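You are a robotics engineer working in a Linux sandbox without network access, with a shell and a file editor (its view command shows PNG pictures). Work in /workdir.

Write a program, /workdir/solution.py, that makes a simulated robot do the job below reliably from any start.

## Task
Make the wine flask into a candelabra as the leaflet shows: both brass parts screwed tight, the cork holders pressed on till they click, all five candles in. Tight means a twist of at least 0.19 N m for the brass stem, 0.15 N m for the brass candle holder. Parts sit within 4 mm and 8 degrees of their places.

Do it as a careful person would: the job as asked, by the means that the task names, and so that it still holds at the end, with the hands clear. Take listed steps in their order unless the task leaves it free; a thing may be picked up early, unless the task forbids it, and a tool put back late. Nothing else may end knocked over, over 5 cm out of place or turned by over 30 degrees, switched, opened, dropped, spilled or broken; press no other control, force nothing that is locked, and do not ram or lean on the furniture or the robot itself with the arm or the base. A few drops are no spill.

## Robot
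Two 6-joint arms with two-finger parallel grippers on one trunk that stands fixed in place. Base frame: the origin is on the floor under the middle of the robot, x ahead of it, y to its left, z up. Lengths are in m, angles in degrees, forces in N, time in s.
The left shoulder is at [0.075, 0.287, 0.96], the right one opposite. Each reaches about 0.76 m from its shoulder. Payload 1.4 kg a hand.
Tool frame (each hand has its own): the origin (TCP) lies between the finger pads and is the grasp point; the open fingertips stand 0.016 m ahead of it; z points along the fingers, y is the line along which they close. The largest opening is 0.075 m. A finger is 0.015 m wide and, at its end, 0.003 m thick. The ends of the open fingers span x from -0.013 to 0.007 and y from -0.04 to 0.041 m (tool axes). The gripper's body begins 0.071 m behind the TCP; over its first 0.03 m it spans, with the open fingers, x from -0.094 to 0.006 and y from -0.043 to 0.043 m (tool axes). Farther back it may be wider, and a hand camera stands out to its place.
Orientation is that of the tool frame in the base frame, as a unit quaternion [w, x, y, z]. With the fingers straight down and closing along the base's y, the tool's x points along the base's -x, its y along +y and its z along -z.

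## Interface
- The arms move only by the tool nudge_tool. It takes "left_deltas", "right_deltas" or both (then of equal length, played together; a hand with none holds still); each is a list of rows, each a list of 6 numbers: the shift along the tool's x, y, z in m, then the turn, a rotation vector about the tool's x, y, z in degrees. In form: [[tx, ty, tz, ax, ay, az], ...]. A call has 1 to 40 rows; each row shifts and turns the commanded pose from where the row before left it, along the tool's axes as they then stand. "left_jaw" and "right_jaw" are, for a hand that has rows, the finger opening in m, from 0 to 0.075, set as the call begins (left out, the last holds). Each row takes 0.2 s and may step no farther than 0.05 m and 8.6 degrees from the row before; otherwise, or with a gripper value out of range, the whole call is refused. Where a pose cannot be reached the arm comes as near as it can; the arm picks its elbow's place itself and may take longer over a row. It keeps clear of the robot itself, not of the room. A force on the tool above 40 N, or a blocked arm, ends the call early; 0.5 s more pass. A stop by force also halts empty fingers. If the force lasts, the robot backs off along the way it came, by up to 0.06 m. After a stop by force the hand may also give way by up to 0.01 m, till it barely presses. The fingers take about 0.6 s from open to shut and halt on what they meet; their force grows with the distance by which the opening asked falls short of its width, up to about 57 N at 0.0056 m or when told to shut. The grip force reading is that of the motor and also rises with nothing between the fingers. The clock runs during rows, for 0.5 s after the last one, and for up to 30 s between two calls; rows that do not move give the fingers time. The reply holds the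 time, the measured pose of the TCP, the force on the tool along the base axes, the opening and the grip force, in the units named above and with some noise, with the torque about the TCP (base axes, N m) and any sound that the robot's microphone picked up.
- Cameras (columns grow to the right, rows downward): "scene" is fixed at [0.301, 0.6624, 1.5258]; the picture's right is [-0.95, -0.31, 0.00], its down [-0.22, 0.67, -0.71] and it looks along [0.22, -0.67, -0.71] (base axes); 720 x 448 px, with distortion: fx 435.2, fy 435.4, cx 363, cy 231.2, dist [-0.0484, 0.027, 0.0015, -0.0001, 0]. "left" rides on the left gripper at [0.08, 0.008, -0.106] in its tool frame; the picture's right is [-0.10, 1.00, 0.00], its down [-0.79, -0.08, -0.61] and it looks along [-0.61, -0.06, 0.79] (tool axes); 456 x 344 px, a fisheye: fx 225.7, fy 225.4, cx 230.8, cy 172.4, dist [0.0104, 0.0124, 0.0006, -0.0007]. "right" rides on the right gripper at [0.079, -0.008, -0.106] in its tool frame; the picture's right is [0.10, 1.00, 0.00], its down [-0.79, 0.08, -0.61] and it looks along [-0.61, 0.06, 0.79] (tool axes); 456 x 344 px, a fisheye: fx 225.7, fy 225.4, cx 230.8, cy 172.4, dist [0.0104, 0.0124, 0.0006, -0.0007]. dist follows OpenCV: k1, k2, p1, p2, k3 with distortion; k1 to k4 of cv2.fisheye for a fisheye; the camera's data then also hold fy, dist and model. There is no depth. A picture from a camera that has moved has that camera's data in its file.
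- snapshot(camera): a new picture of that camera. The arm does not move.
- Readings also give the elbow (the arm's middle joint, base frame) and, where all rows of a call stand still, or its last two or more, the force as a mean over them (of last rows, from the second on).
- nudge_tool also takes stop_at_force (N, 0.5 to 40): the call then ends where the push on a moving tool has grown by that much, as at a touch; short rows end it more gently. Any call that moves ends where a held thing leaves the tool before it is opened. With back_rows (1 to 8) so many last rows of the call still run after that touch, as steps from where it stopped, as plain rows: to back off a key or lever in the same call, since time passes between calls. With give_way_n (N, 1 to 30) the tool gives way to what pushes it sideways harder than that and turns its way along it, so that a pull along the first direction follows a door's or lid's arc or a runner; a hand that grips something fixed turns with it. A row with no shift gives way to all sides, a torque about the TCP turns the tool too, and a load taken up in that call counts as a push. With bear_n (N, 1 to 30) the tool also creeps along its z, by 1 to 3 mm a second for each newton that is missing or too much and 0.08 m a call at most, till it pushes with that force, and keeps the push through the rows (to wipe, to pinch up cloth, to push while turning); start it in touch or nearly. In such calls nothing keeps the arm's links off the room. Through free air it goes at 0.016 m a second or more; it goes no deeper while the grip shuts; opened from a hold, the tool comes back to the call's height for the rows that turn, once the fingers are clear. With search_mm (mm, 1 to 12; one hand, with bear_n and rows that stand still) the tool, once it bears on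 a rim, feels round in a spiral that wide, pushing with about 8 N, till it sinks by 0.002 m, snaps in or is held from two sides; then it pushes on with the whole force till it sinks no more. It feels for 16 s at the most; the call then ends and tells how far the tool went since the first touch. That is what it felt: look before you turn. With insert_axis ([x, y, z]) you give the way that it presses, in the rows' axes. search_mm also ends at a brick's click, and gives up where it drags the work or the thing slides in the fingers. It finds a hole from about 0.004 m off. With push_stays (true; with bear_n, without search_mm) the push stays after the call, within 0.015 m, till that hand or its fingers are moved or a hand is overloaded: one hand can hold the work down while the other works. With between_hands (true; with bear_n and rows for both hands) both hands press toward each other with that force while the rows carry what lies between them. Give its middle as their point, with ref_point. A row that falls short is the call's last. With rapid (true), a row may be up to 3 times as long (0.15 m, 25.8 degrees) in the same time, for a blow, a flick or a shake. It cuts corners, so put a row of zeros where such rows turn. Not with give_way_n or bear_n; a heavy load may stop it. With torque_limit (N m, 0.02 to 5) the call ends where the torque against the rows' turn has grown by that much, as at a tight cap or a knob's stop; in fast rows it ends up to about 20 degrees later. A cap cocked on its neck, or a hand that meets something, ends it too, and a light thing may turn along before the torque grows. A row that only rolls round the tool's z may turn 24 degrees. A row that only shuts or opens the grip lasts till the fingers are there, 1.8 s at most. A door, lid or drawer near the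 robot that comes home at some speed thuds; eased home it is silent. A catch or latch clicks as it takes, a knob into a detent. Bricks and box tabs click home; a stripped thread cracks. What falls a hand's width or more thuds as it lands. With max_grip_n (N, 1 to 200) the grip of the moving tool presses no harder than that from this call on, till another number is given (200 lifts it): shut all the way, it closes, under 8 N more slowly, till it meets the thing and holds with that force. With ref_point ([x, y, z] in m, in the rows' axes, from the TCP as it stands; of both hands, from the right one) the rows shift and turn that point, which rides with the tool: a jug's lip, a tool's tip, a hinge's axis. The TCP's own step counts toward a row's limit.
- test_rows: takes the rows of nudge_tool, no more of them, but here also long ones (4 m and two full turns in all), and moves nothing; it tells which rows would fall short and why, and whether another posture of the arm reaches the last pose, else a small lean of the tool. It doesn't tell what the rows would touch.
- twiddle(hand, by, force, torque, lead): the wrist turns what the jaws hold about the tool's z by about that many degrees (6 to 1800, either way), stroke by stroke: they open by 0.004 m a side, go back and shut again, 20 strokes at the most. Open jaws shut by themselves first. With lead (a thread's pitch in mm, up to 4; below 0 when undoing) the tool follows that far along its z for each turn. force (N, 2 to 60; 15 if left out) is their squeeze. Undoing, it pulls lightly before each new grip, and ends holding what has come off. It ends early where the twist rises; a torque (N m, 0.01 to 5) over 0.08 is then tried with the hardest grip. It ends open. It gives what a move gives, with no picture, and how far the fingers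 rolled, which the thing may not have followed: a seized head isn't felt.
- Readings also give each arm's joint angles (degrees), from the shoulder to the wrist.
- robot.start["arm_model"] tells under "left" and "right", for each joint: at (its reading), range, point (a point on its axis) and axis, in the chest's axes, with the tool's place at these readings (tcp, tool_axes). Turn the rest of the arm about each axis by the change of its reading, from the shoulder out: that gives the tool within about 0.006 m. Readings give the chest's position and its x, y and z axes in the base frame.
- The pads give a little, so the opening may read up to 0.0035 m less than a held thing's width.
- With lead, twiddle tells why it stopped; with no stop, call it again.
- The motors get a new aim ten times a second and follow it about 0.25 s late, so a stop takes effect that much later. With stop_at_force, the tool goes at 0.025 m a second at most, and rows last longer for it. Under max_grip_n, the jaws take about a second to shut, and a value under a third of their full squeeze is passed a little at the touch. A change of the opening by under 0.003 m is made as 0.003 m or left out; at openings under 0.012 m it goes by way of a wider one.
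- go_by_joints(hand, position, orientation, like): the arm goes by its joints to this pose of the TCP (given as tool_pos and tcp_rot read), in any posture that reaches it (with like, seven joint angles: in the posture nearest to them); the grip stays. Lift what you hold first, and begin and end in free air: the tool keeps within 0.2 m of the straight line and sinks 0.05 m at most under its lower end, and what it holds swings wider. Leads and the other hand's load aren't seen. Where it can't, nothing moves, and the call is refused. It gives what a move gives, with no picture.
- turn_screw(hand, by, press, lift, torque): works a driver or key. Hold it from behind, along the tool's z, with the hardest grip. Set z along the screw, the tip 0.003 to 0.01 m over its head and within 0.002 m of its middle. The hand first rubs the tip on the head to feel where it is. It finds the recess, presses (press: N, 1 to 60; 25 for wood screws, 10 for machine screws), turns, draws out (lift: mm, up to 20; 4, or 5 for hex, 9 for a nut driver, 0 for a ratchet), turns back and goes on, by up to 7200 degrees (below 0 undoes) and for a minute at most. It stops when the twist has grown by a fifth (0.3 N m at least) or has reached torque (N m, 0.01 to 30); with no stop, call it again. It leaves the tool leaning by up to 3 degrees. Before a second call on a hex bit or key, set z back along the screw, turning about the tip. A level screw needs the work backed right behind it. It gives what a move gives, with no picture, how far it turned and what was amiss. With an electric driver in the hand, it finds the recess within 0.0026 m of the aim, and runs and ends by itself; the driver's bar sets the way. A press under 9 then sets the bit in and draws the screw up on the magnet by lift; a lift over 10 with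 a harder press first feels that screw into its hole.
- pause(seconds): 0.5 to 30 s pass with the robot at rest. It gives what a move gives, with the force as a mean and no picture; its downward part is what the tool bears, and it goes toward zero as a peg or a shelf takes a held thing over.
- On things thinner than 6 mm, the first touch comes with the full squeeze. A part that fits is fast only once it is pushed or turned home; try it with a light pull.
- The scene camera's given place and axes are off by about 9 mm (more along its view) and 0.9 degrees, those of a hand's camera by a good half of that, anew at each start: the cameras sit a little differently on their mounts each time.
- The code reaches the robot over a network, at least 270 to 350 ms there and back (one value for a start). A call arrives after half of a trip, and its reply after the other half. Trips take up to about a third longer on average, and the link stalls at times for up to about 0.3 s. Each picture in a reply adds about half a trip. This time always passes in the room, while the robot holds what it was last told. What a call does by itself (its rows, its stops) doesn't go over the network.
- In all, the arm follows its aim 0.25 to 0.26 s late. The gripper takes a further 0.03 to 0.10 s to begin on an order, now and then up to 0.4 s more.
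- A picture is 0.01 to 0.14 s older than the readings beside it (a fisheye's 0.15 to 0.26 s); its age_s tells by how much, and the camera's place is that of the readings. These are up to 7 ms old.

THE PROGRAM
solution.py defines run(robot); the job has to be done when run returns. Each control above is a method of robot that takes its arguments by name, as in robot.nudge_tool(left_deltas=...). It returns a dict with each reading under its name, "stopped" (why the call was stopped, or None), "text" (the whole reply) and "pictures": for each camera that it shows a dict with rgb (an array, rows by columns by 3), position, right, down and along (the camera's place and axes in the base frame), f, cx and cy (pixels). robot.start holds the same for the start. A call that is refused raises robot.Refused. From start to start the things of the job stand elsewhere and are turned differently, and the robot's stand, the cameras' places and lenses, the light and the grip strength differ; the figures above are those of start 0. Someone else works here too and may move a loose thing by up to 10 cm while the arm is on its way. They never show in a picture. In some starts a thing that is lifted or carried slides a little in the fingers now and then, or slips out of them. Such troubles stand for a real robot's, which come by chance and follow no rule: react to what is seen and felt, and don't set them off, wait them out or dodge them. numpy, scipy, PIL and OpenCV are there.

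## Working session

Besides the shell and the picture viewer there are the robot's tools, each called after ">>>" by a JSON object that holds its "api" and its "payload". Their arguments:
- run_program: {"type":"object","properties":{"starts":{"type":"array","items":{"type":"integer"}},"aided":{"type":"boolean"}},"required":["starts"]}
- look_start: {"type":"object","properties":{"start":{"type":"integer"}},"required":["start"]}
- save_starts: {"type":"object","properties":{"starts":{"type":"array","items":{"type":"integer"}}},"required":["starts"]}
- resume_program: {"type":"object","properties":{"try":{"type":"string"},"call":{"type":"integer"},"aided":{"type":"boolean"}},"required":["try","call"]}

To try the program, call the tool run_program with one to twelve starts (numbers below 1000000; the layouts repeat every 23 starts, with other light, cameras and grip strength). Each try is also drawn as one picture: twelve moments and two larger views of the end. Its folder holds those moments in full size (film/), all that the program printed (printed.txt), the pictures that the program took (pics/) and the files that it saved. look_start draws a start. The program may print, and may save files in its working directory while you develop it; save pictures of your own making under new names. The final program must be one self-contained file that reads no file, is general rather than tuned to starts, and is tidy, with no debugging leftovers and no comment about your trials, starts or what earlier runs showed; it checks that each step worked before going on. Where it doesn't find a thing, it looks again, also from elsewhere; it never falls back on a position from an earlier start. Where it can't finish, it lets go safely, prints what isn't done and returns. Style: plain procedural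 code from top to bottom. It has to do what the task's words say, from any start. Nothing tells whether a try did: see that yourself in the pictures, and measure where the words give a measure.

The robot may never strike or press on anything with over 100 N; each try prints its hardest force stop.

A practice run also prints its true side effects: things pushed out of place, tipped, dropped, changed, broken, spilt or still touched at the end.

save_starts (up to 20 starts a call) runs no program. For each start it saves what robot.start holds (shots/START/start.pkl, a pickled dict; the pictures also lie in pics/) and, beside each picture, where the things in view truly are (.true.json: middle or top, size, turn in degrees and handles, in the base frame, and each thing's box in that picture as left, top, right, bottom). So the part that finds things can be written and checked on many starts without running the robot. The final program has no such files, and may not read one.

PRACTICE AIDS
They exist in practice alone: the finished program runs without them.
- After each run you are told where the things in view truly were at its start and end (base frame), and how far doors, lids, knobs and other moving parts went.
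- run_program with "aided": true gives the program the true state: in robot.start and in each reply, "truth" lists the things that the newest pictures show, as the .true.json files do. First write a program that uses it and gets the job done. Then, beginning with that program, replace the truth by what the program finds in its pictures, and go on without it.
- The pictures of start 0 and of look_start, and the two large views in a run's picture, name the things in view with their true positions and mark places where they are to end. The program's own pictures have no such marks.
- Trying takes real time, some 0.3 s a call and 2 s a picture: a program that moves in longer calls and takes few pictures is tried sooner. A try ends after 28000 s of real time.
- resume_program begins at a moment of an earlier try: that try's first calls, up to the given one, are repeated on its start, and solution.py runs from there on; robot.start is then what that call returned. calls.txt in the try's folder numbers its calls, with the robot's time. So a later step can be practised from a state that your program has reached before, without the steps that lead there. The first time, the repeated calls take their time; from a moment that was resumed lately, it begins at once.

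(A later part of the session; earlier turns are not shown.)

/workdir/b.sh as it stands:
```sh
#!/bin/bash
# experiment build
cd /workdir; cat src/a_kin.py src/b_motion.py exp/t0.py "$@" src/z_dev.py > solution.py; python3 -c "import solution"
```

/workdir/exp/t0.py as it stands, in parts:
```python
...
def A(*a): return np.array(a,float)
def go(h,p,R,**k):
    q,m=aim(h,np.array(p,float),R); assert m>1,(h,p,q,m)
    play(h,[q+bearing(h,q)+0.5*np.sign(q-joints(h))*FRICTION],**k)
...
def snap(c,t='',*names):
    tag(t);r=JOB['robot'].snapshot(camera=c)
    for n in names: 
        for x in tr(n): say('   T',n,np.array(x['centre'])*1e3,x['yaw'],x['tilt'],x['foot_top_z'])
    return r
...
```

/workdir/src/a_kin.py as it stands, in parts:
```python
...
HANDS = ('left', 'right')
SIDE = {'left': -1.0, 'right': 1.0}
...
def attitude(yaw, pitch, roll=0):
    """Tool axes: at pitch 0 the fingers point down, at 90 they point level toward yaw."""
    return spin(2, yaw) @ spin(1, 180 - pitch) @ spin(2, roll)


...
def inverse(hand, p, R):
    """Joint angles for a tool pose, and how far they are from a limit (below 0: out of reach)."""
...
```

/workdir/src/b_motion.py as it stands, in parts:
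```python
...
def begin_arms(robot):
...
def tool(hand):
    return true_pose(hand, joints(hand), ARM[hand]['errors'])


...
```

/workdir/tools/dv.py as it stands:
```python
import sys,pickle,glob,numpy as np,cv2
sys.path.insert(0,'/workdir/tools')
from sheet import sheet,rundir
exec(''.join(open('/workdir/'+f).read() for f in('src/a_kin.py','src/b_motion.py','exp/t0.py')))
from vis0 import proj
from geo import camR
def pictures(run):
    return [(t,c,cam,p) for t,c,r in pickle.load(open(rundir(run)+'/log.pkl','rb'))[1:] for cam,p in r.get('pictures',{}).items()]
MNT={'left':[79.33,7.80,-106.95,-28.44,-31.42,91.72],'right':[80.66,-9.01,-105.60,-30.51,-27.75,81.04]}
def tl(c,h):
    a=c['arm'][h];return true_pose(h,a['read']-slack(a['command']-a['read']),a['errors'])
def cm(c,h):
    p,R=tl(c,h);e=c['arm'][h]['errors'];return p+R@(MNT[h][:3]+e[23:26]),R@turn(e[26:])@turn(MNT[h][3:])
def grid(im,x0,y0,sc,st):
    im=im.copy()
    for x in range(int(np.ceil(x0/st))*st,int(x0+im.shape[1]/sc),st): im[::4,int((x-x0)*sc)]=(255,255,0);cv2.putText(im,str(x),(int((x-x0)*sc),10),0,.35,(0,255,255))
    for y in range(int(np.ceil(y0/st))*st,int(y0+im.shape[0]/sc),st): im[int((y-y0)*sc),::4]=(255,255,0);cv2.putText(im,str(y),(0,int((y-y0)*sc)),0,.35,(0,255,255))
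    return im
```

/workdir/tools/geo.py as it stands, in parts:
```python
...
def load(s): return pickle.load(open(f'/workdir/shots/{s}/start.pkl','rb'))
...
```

>>> {"api": "resume_program", "payload": {"try": "026_start0", "call": 840, "aided": true}}

```text
start 0: the program ran to its end; ended at 1845 s after 146 calls; force stops 0; side effects: none; picture: runs/027_start0/film.png
truly, at the start (base frame, m): copper drip pan middle [0.374, -0.107, 0.745], turned -138.0 degrees; wooden bead middle [0.416, 0.035, 0.752], turned 34.0 degrees; dark arm middle [0.676, 0.232, 0.753], turned 75.0 degrees; pale arm middle [0.478, 0.315, 0.753], turned -13.0 degrees; tin drip dish middle [0.434, 0.115, 0.744], turned -112.0 degrees; red candle middle [0.588, -0.328, 0.787], turned -126.0 degrees; tin drip dish middle [0.565, 0.098, 0.744], turned -101.0 degrees; red candle middle [0.567, -0.357, 0.787], turned -126.0 degrees; tin drip dish middle [0.507, -0.015, 0.744], turned 17.0 degrees; red candle middle [0.545, -0.386, 0.787], turned -126.0 degrees; tin drip dish middle [0.522, 0.201, 0.744], turned 104.0 degrees; red candle middle [0.524, -0.415, 0.787], turned -126.0 degrees; tin drip dish middle [0.46, -0.09, 0.744], turned 11.0 degrees; white candle middle [0.503, -0.444, 0.787], turned -126.0 degrees; brass stem middle [0.401, -0.23, 0.758], turned -12.0 degrees; brass candle holder middle [0.571, 0.027, 0.754], turned -132.0 degrees
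truly, at the end (base frame, m): copper drip pan middle [0.408, 0.0, 0.951], turned -169.0 degrees; wooden bead middle [0.409, 0.0, 0.982], turned -42.0 degrees; dark arm middle [0.408, 0.0, 0.969], turned -89.0 degrees; pale arm middle [0.408, 0.0, 0.969], turned 1.0 degrees; tin drip dish middle [0.323, 0.0, 0.975], turned -117.0 degrees; red candle middle [0.588, -0.328, 0.787], turned -126.0 degrees; tin drip dish middle [0.493, 0.002, 0.975], turned -97.0 degrees; red candle middle [0.567, -0.357, 0.787], turned -126.0 degrees; tin drip dish middle [0.507, -0.015, 0.744], turned 17.0 degrees; red candle middle [0.545, -0.386, 0.787], turned -126.0 degrees; tin drip dish middle [0.408, 0.0, 0.999], turned -21.0 degrees; red candle middle [0.524, -0.415, 0.787], turned -126.0 degrees; white candle middle [0.503, -0.444, 0.787], turned -126.0 degrees; brass stem middle [0.409, 0.0, 0.965], turned 27.0 degrees; brass candle holder middle [0.409, 0.0, 1.011], turned -118.0 degrees; cork candle holder middle [0.728, -0.118, 0.754], turned 88.0 degrees
```

```bash
cd /workdir && cat runs/027_start0/say.txt;  ./py tools/sheet.py 27 all 1.3 6 "(120,40,340,220)"
```

```text
[848|0] [14.41  0.   20.49]
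[866|3]    -- (1.0 -0.5 3.2|1.7) (1.3 -0.3 3.1|2.0) (1.5 -0.1 3.1|2.3) (1.7 0.3 2.8|2.5) (2.5 0.8 2.9|2.8) (2.9 0.3 2.8|3.0)
[874|5]    -- (3.5 1.1 3.4|1.7)
[892|7]    -- (1.4 -0.9 3.3|1.7) (2.4 0.1 3.5|1.9) (2.7 -0.1 3.4|2.2) (2.6 -0.7 3.1|2.4) (3.2 -0.5 3.1|2.7)
[906|9]    -- (4.6 2.9 3.6|1.7)
[921|11]    -- (1.8 -0.3 3.6|1.7) (3.2 -0.6 3.4|1.9)
[938|13]    -- (5.2 1.8 3.4|1.7)
[954|15]    -- (4.8 0.5 3.7|1.8)
[959|18] 2 [-5.05  3.9   8.94] [-0.94  1.29 -1.96  1.94 -1.25  0.26] [0.408, 0.0, 0.969] 0
[961|19] 4 [-9.78  1.95  0.58] [-0.4   0.4   1.13  1.19 -0.76  0.51] [0.408, 0.0, 0.969] 0
[963|20] 6 [-10.86   2.69   0.1 ] [-0.4   1.99  1.66  3.74 -0.67  0.48] [0.408, 0.0, 0.969] 0
[965|21] 8 [-10.74   2.61  -0.39] [-0.26  2.58  2.39  5.02 -0.51  0.55] [0.408, 0.0, 0.969] 0
[967|22] 10 [-10.87   2.46  -0.9 ] [-0.29  3.33  2.9   6.34 -0.51  0.44] [0.408, 0.0, 0.969] 0
[969|23] 12 [-11.33   2.37  -1.44] [-0.35  3.95  3.65  7.42 -0.55  0.49] [0.408, 0.0, 0.969] 0
[971|24] 14 [-11.43   0.99  -2.27] [-0.24  4.56  4.4   8.45 -0.46  0.46] [0.408, 0.0, 0.969] 0
[973|25] 16 [-10.66   1.11  -3.5 ] [-0.35  5.26  4.75 10.35 -0.56  0.29] [0.408, 0.0, 0.969] 0
[975|26] 18 [-11.04   0.8   -4.96] [-0.39  6.07  5.24 11.45 -0.53  0.23] [0.408, 0.0, 0.969] 0
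[977|27] 20 [-11.15   0.67  -7.  ] [-0.42  6.69  5.9  12.75 -0.54  0.18] [0.408, 0.0, 0.969] 0
[979|28] 22 [-11.05   0.75  -9.41] [-0.46  7.39  6.48 14.12 -0.58  0.14] [0.408, 0.0, 0.969] 0
[981|29] 24 [-10.22   0.43 -13.38] [-0.4   7.89  7.22 15.35 -0.53  0.11] [0.408, 0.0, 0.969] 0
[986|32]    T pale [408.   0. 969.] 1.00 0 [0.956, 0.982]
[986|32] real 455.34 cpu 1.11
32
```

View /workdir/v/a.png

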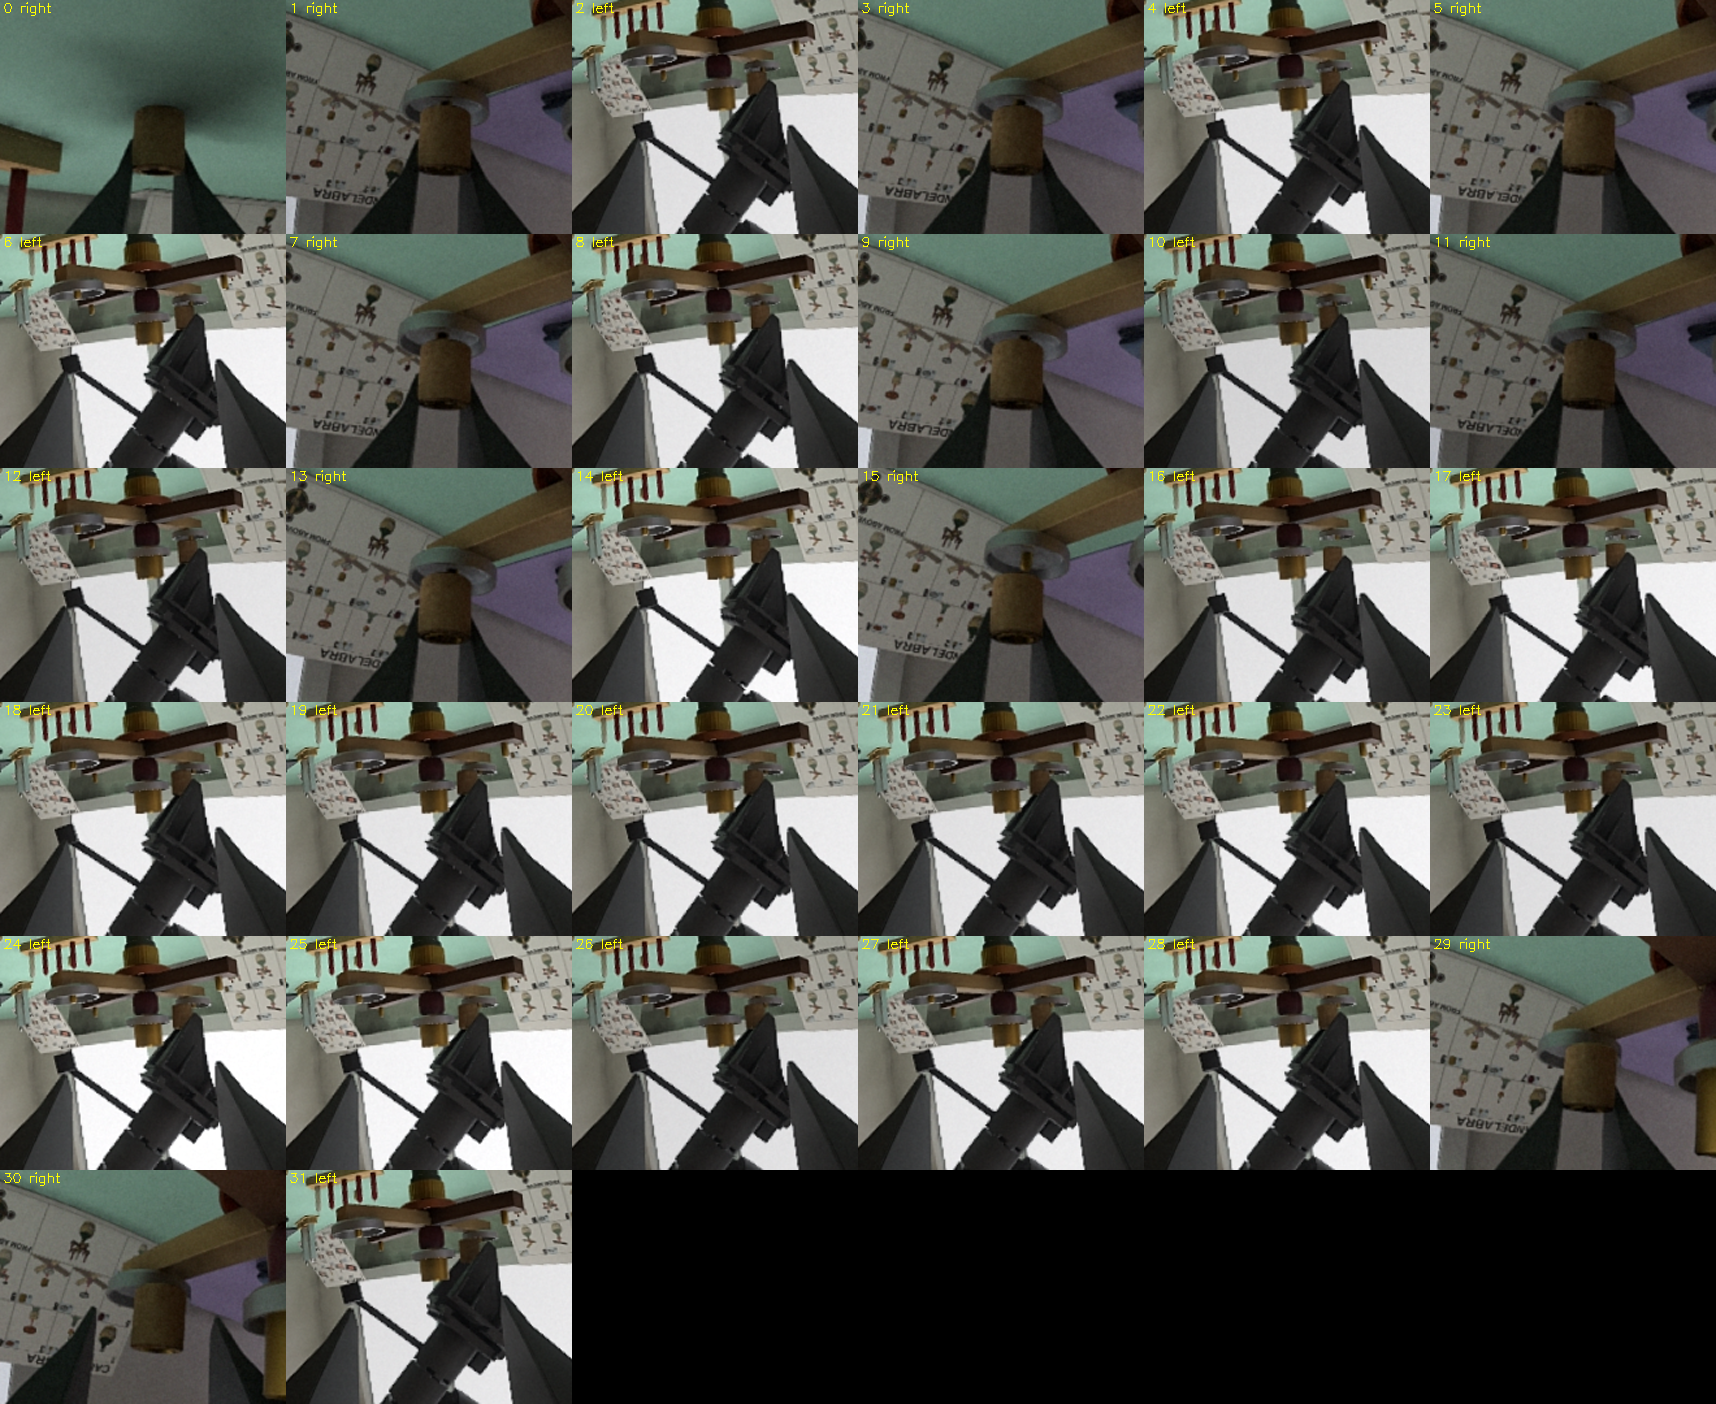

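```bash
cd /workdir && cat tools/vis0.py tools/geo.py | head -80; ./py tools/sheet.py 8 all 0.5 8
```

```text
import numpy as np, cv2, pickle, sys
from kk import *
from geo import camR
from sheet import *
from scipy.optimize import least_squares
from scipy.ndimage import map_coordinates
def proj(p,o,R,X):
    v=(np.asarray(X)-o)@R
    r=np.hypot(v[...,0],v[...,1])+1e-12
    k=p['dist']
    if p['model']=='fisheye':
        t=np.arctan2(r,v[...,2]);s=t*(1+k[0]*t**2+k[1]*t**4+k[2]*t**6+k[3]*t**8)/r
        x,y=v[...,0]*s,v[...,1]*s
    else:
        a,b=v[...,0]/v[...,2],v[...,1]/v[...,2];r2=a*a+b*b;s=1+k[0]*r2+k[1]*r2**2+k[4]*r2**3
        x=a*s+2*k[2]*a*b+k[3]*(r2+2*a*a);y=b*s+k[2]*(r2+2*b*b)+2*k[3]*a*b
    return np.stack([p['cx']+p['f']*x,p['cy']+p['fy']*y],-1)
def shots(d):
    L=pickle.load(open(d+'/log.pkl','rb'));out=[];last=L[0][2];prev=last
    for t,c,r in L[1:]:
        if 'left_tool_pos' in r: prev=last;last=r
        for cam,p in r.get('pictures',{}).items(): out.append(dict(tag=t[5:],cam=cam,pic=p,r=last,prev=prev,cmd=c,truth=r.get('truth')))
    return out
import numpy as np, cv2, pickle
from scipy.spatial.transform import Rotation as Rot
def load(s): return pickle.load(open(f'/workdir/shots/{s}/start.pkl','rb'))
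def camR(p): return np.array([p['right'],p['down'],p['along']]).T
def rays(p,uv):
    uv=np.asarray(uv,float).reshape(-1,1,2)
    K=np.array([[p['f'],0,p['cx']],[0,p['fy'],p['cy']],[0,0,1]])
    if p['model']=='fisheye': n=cv2.fisheye.undistortPoints(uv,K,np.array(p['dist']))
    else: n=cv2.undistortPoints(uv,K,np.array(p['dist']))
    n=np.c_[n.reshape(-1,2),np.ones(len(n))]
    return n@camR(p).T
def onz(p,uv,z):
    r=rays(p,uv); o=np.array(p['position'])
    return o+r*((z-o[2])/r[:,2:3])
def tri(obs):
    A=np.zeros((3,3));b=np.zeros(3)
    for p,uv in obs:
        r=rays(p,[uv])[0]; r/=np.linalg.norm(r); M=np.eye(3)-np.outer(r,r); A+=M; b+=M@np.array(p['position'])
    return np.linalg.solve(A,b)
15
```

View /workdir/v/a.png

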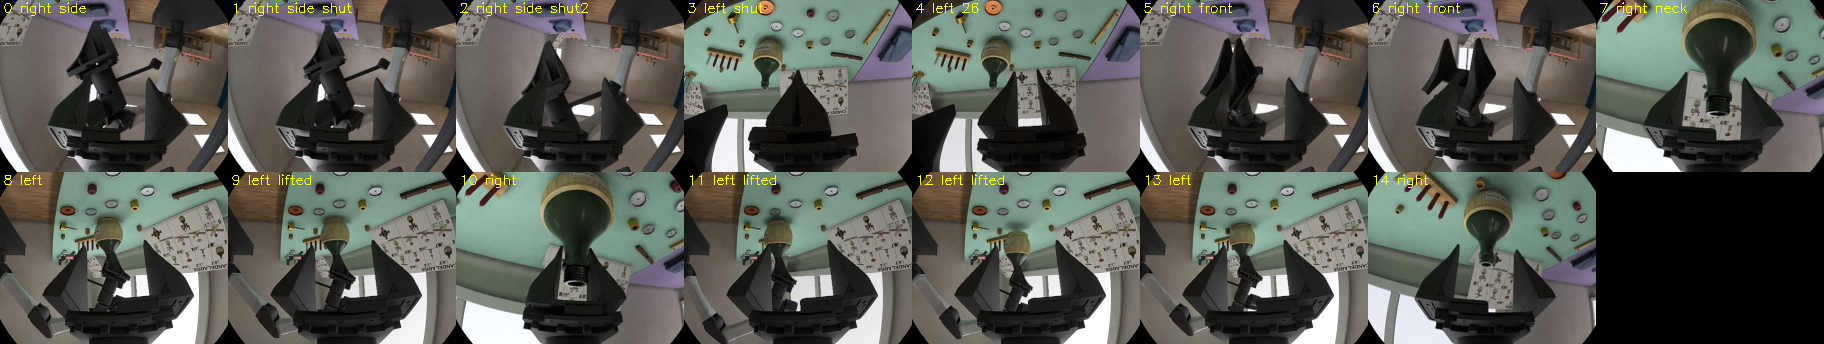

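```bash
cd /workdir && cat > /tmp/r.py <<'EOF'
from dv import *
from geo import load
for s in range(25):
    d=load(s);print(s,d['left_tool_pos'],d['right_tool_pos'],d['left_joint angles'])
V=[(300,400,1000,0,0,0,75),(450,400,1000,10,25,0,0),(370,300,1000,45,20,0,40),(370,240,1000,-25,12,0,0),(300,120,1000,0,3,0,75),(430,120,1005,10,27,0,0),(430,110,1010,-75,33,0,30)]
for x,y,z,ya,p,r,o in V: print(*[np.round(a,0) for a in inverse('left',A(x,y,z),attitude(ya,p,r))])
print(inverse('left',A(240,400,1030),attitude(0,20)))
EOF
./py /tmp/r.py
```

```text
0 [0.2598, 0.0771, 1.0142] [0.2424, -0.485, 1.0105] [42.2, 13.2, 0.0, 82.0, 84.5, 89.3, 41.2]
1 [0.2875, 0.1739, 1.0148] [0.2764, -0.4354, 1.0098] [25.4, 5.8, 0.0, 90.4, 83.1, 90.6, 24.6]
2 [0.2956, 0.1538, 1.0156] [0.2746, -0.4503, 1.0101] [27.2, 9.6, 0.0, 86.0, 83.9, 89.0, 26.7]
3 [0.2884, 0.1663, 1.0137] [0.2905, -0.4174, 1.0112] [26.0, 7.2, 0.0, 89.2, 83.4, 89.6, 25.2]
4 [0.2935, 0.1622, 1.0137] [0.2892, -0.4264, 1.0115] [26.7, 8.6, 0.0, 87.6, 83.6, 90.5, 26.1]
5 [0.2596, 0.0777, 1.0145] [0.2948, -0.1521, 1.014] [42.1, 13.2, 0.0, 82.0, 84.6, 89.2, 41.3]
6 [0.286, 0.17, 1.014] [0.2764, -0.4466, 1.0105] [25.4, 6.3, 0.0, 90.3, 83.3, 89.4, 24.9]
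7 [0.2596, 0.0767, 1.014] [0.3, -0.141, 1.0138] [42.3, 13.5, 0.0, 81.7, 84.8, 89.4, 41.5]
8 [0.2955, 0.1649, 1.0135] [0.3965, -0.3007, 0.8821] [26.3, 8.4, 0.0, 87.8, 83.4, 90.9, 26.0]
9 [0.298, 0.1514, 1.014] [0.278, -0.442, 1.0111] [28.0, 10.7, 0.0, 85.0, 84.2, 90.3, 27.3]
10 [0.2543, 0.1031, 1.015] [0.3011, -0.1426, 1.0137] [39.9, 8.1, 0.0, 87.8, 83.5, 90.5, 39.3]
11 [0.2658, 0.0512, 1.0152] [0.2306, -0.4977, 1.0113] [44.7, 18.6, 0.0, 74.8, 86.4, 89.4, 43.9]
12 [0.3208, 0.231, 1.0136] [0.2933, -0.4138, 1.0115] [13.0, 9.4, 0.0, 86.7, 83.9, 90.2, 12.4]
13 [0.3009, 0.2588, 1.0131] [0.304, -0.3893, 1.0074] [8.6, 3.8, 0.0, 93.2, 83.1, 90.5, 8.1]
14 [0.3072, 0.1377, 1.0144] [0.2727, -0.4482, 1.0096] [29.6, 13.8, 0.0, 81.1, 84.8, 90.9, 29.1]
15 [0.2627, 0.064, 1.0159] [0.2874, -0.1663, 1.014] [43.5, 15.8, 0.0, 78.4, 85.5, 89.2, 42.5]
16 [0.3372, 0.257, 1.0141] [0.3963, -0.3024, 0.8823] [8.0, 11.8, 0.0, 83.7, 84.4, 90.6, 7.8]
17 [0.265, 0.0704, 1.0138] [0.3216, -0.2294, 1.0136] [43.1, 15.3, 0.0, 79.3, 85.3, 90.6, 42.3]
18 [0.338, 0.2614, 1.0145] [0.2889, -0.4175, 1.0113] [6.5, 11.7, 0.0, 83.7, 84.3, 89.3, 6.2]
19 [0.2941, 0.1599, 1.0138] [0.2629, -0.4666, 1.0105] [26.9, 9.0, 0.0, 87.2, 83.7, 90.3, 26.4]
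20 [0.3008, 0.1494, 1.014] [0.2841, -0.4332, 1.0106] [28.4, 11.3, 0.0, 84.2, 84.2, 90.8, 27.8]
21 [0.2844, 0.1791, 1.0131] [0.2793, -0.4401, 1.0117] [24.6, 5.2, 0.0, 91.5, 83.2, 90.5, 24.2]
22 [0.2786, 0.1861, 1.0143] [0.2804, -0.4315, 1.0113] [23.9, 3.3, 0.0, 93.3, 83.2, 90.7, 23.1]
23 [0.2638, 0.0757, 1.0151] [0.3226, -0.2267, 1.0131] [42.5, 13.9, 0.0, 80.8, 84.7, 90.6, 41.6]
24 [0.3238, 0.2277, 1.0137] [0.2786, -0.4369, 1.0094] [13.1, 9.8, 0.0, 86.1, 83.7, 89.6, 12.7]
[-19.   6.  93.  80.  90. -19.] 8.0
[-15.  15.  83.  56.  88.  -4.] 32.0
[  2.   2.  97.  67. 105.  45.] 21.0
[ 11.   8.  90.  70.  87. -13.] 18.0
[33. 12. 86. 79. 92. 33.] 9.0
[ 29.  19.  78.  62. 107.  36.] 26.0
[ 21.  19.  77.  63.  64. -49.] 25.0
(array([-31.3004, -20.6767, 109.5076,  73.8936,  79.7649, -29.7415]), np.float64(14.106401575570914))
```

```bash
cd /workdir && cat > exp/t7.py <<'EOF'
VIEWS=[(300,400,0,0,75),(450,400,10,25,0),(370,300,45,20,40),(370,240,-25,12,0),(300,120,0,3,75),(430,120,10,27,0),(430,110,-75,33,30)]
def run(robot):
    begin_arms(robot)
    for h in HANDS:
        p,R=tool(h)
        if p[2]<990: go(h,np.r_[p[:2],1010],attitude(0,10))
        go(h,[240,-400*SIDE[h],1030],attitude(0,20))
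    for h in HANDS:
        s=-SIDE[h]
        for x,y,ya,p,o in VIEWS:
            go(h,[x,s*y,1005],attitude(s*ya,p),jaw=o,still=4);snap(h)
        go(h,[240,400*s,1030],attitude(0,20))
    snap('scene')
EOF
./b.sh exp/t7.py
```

```text
(no output)
```

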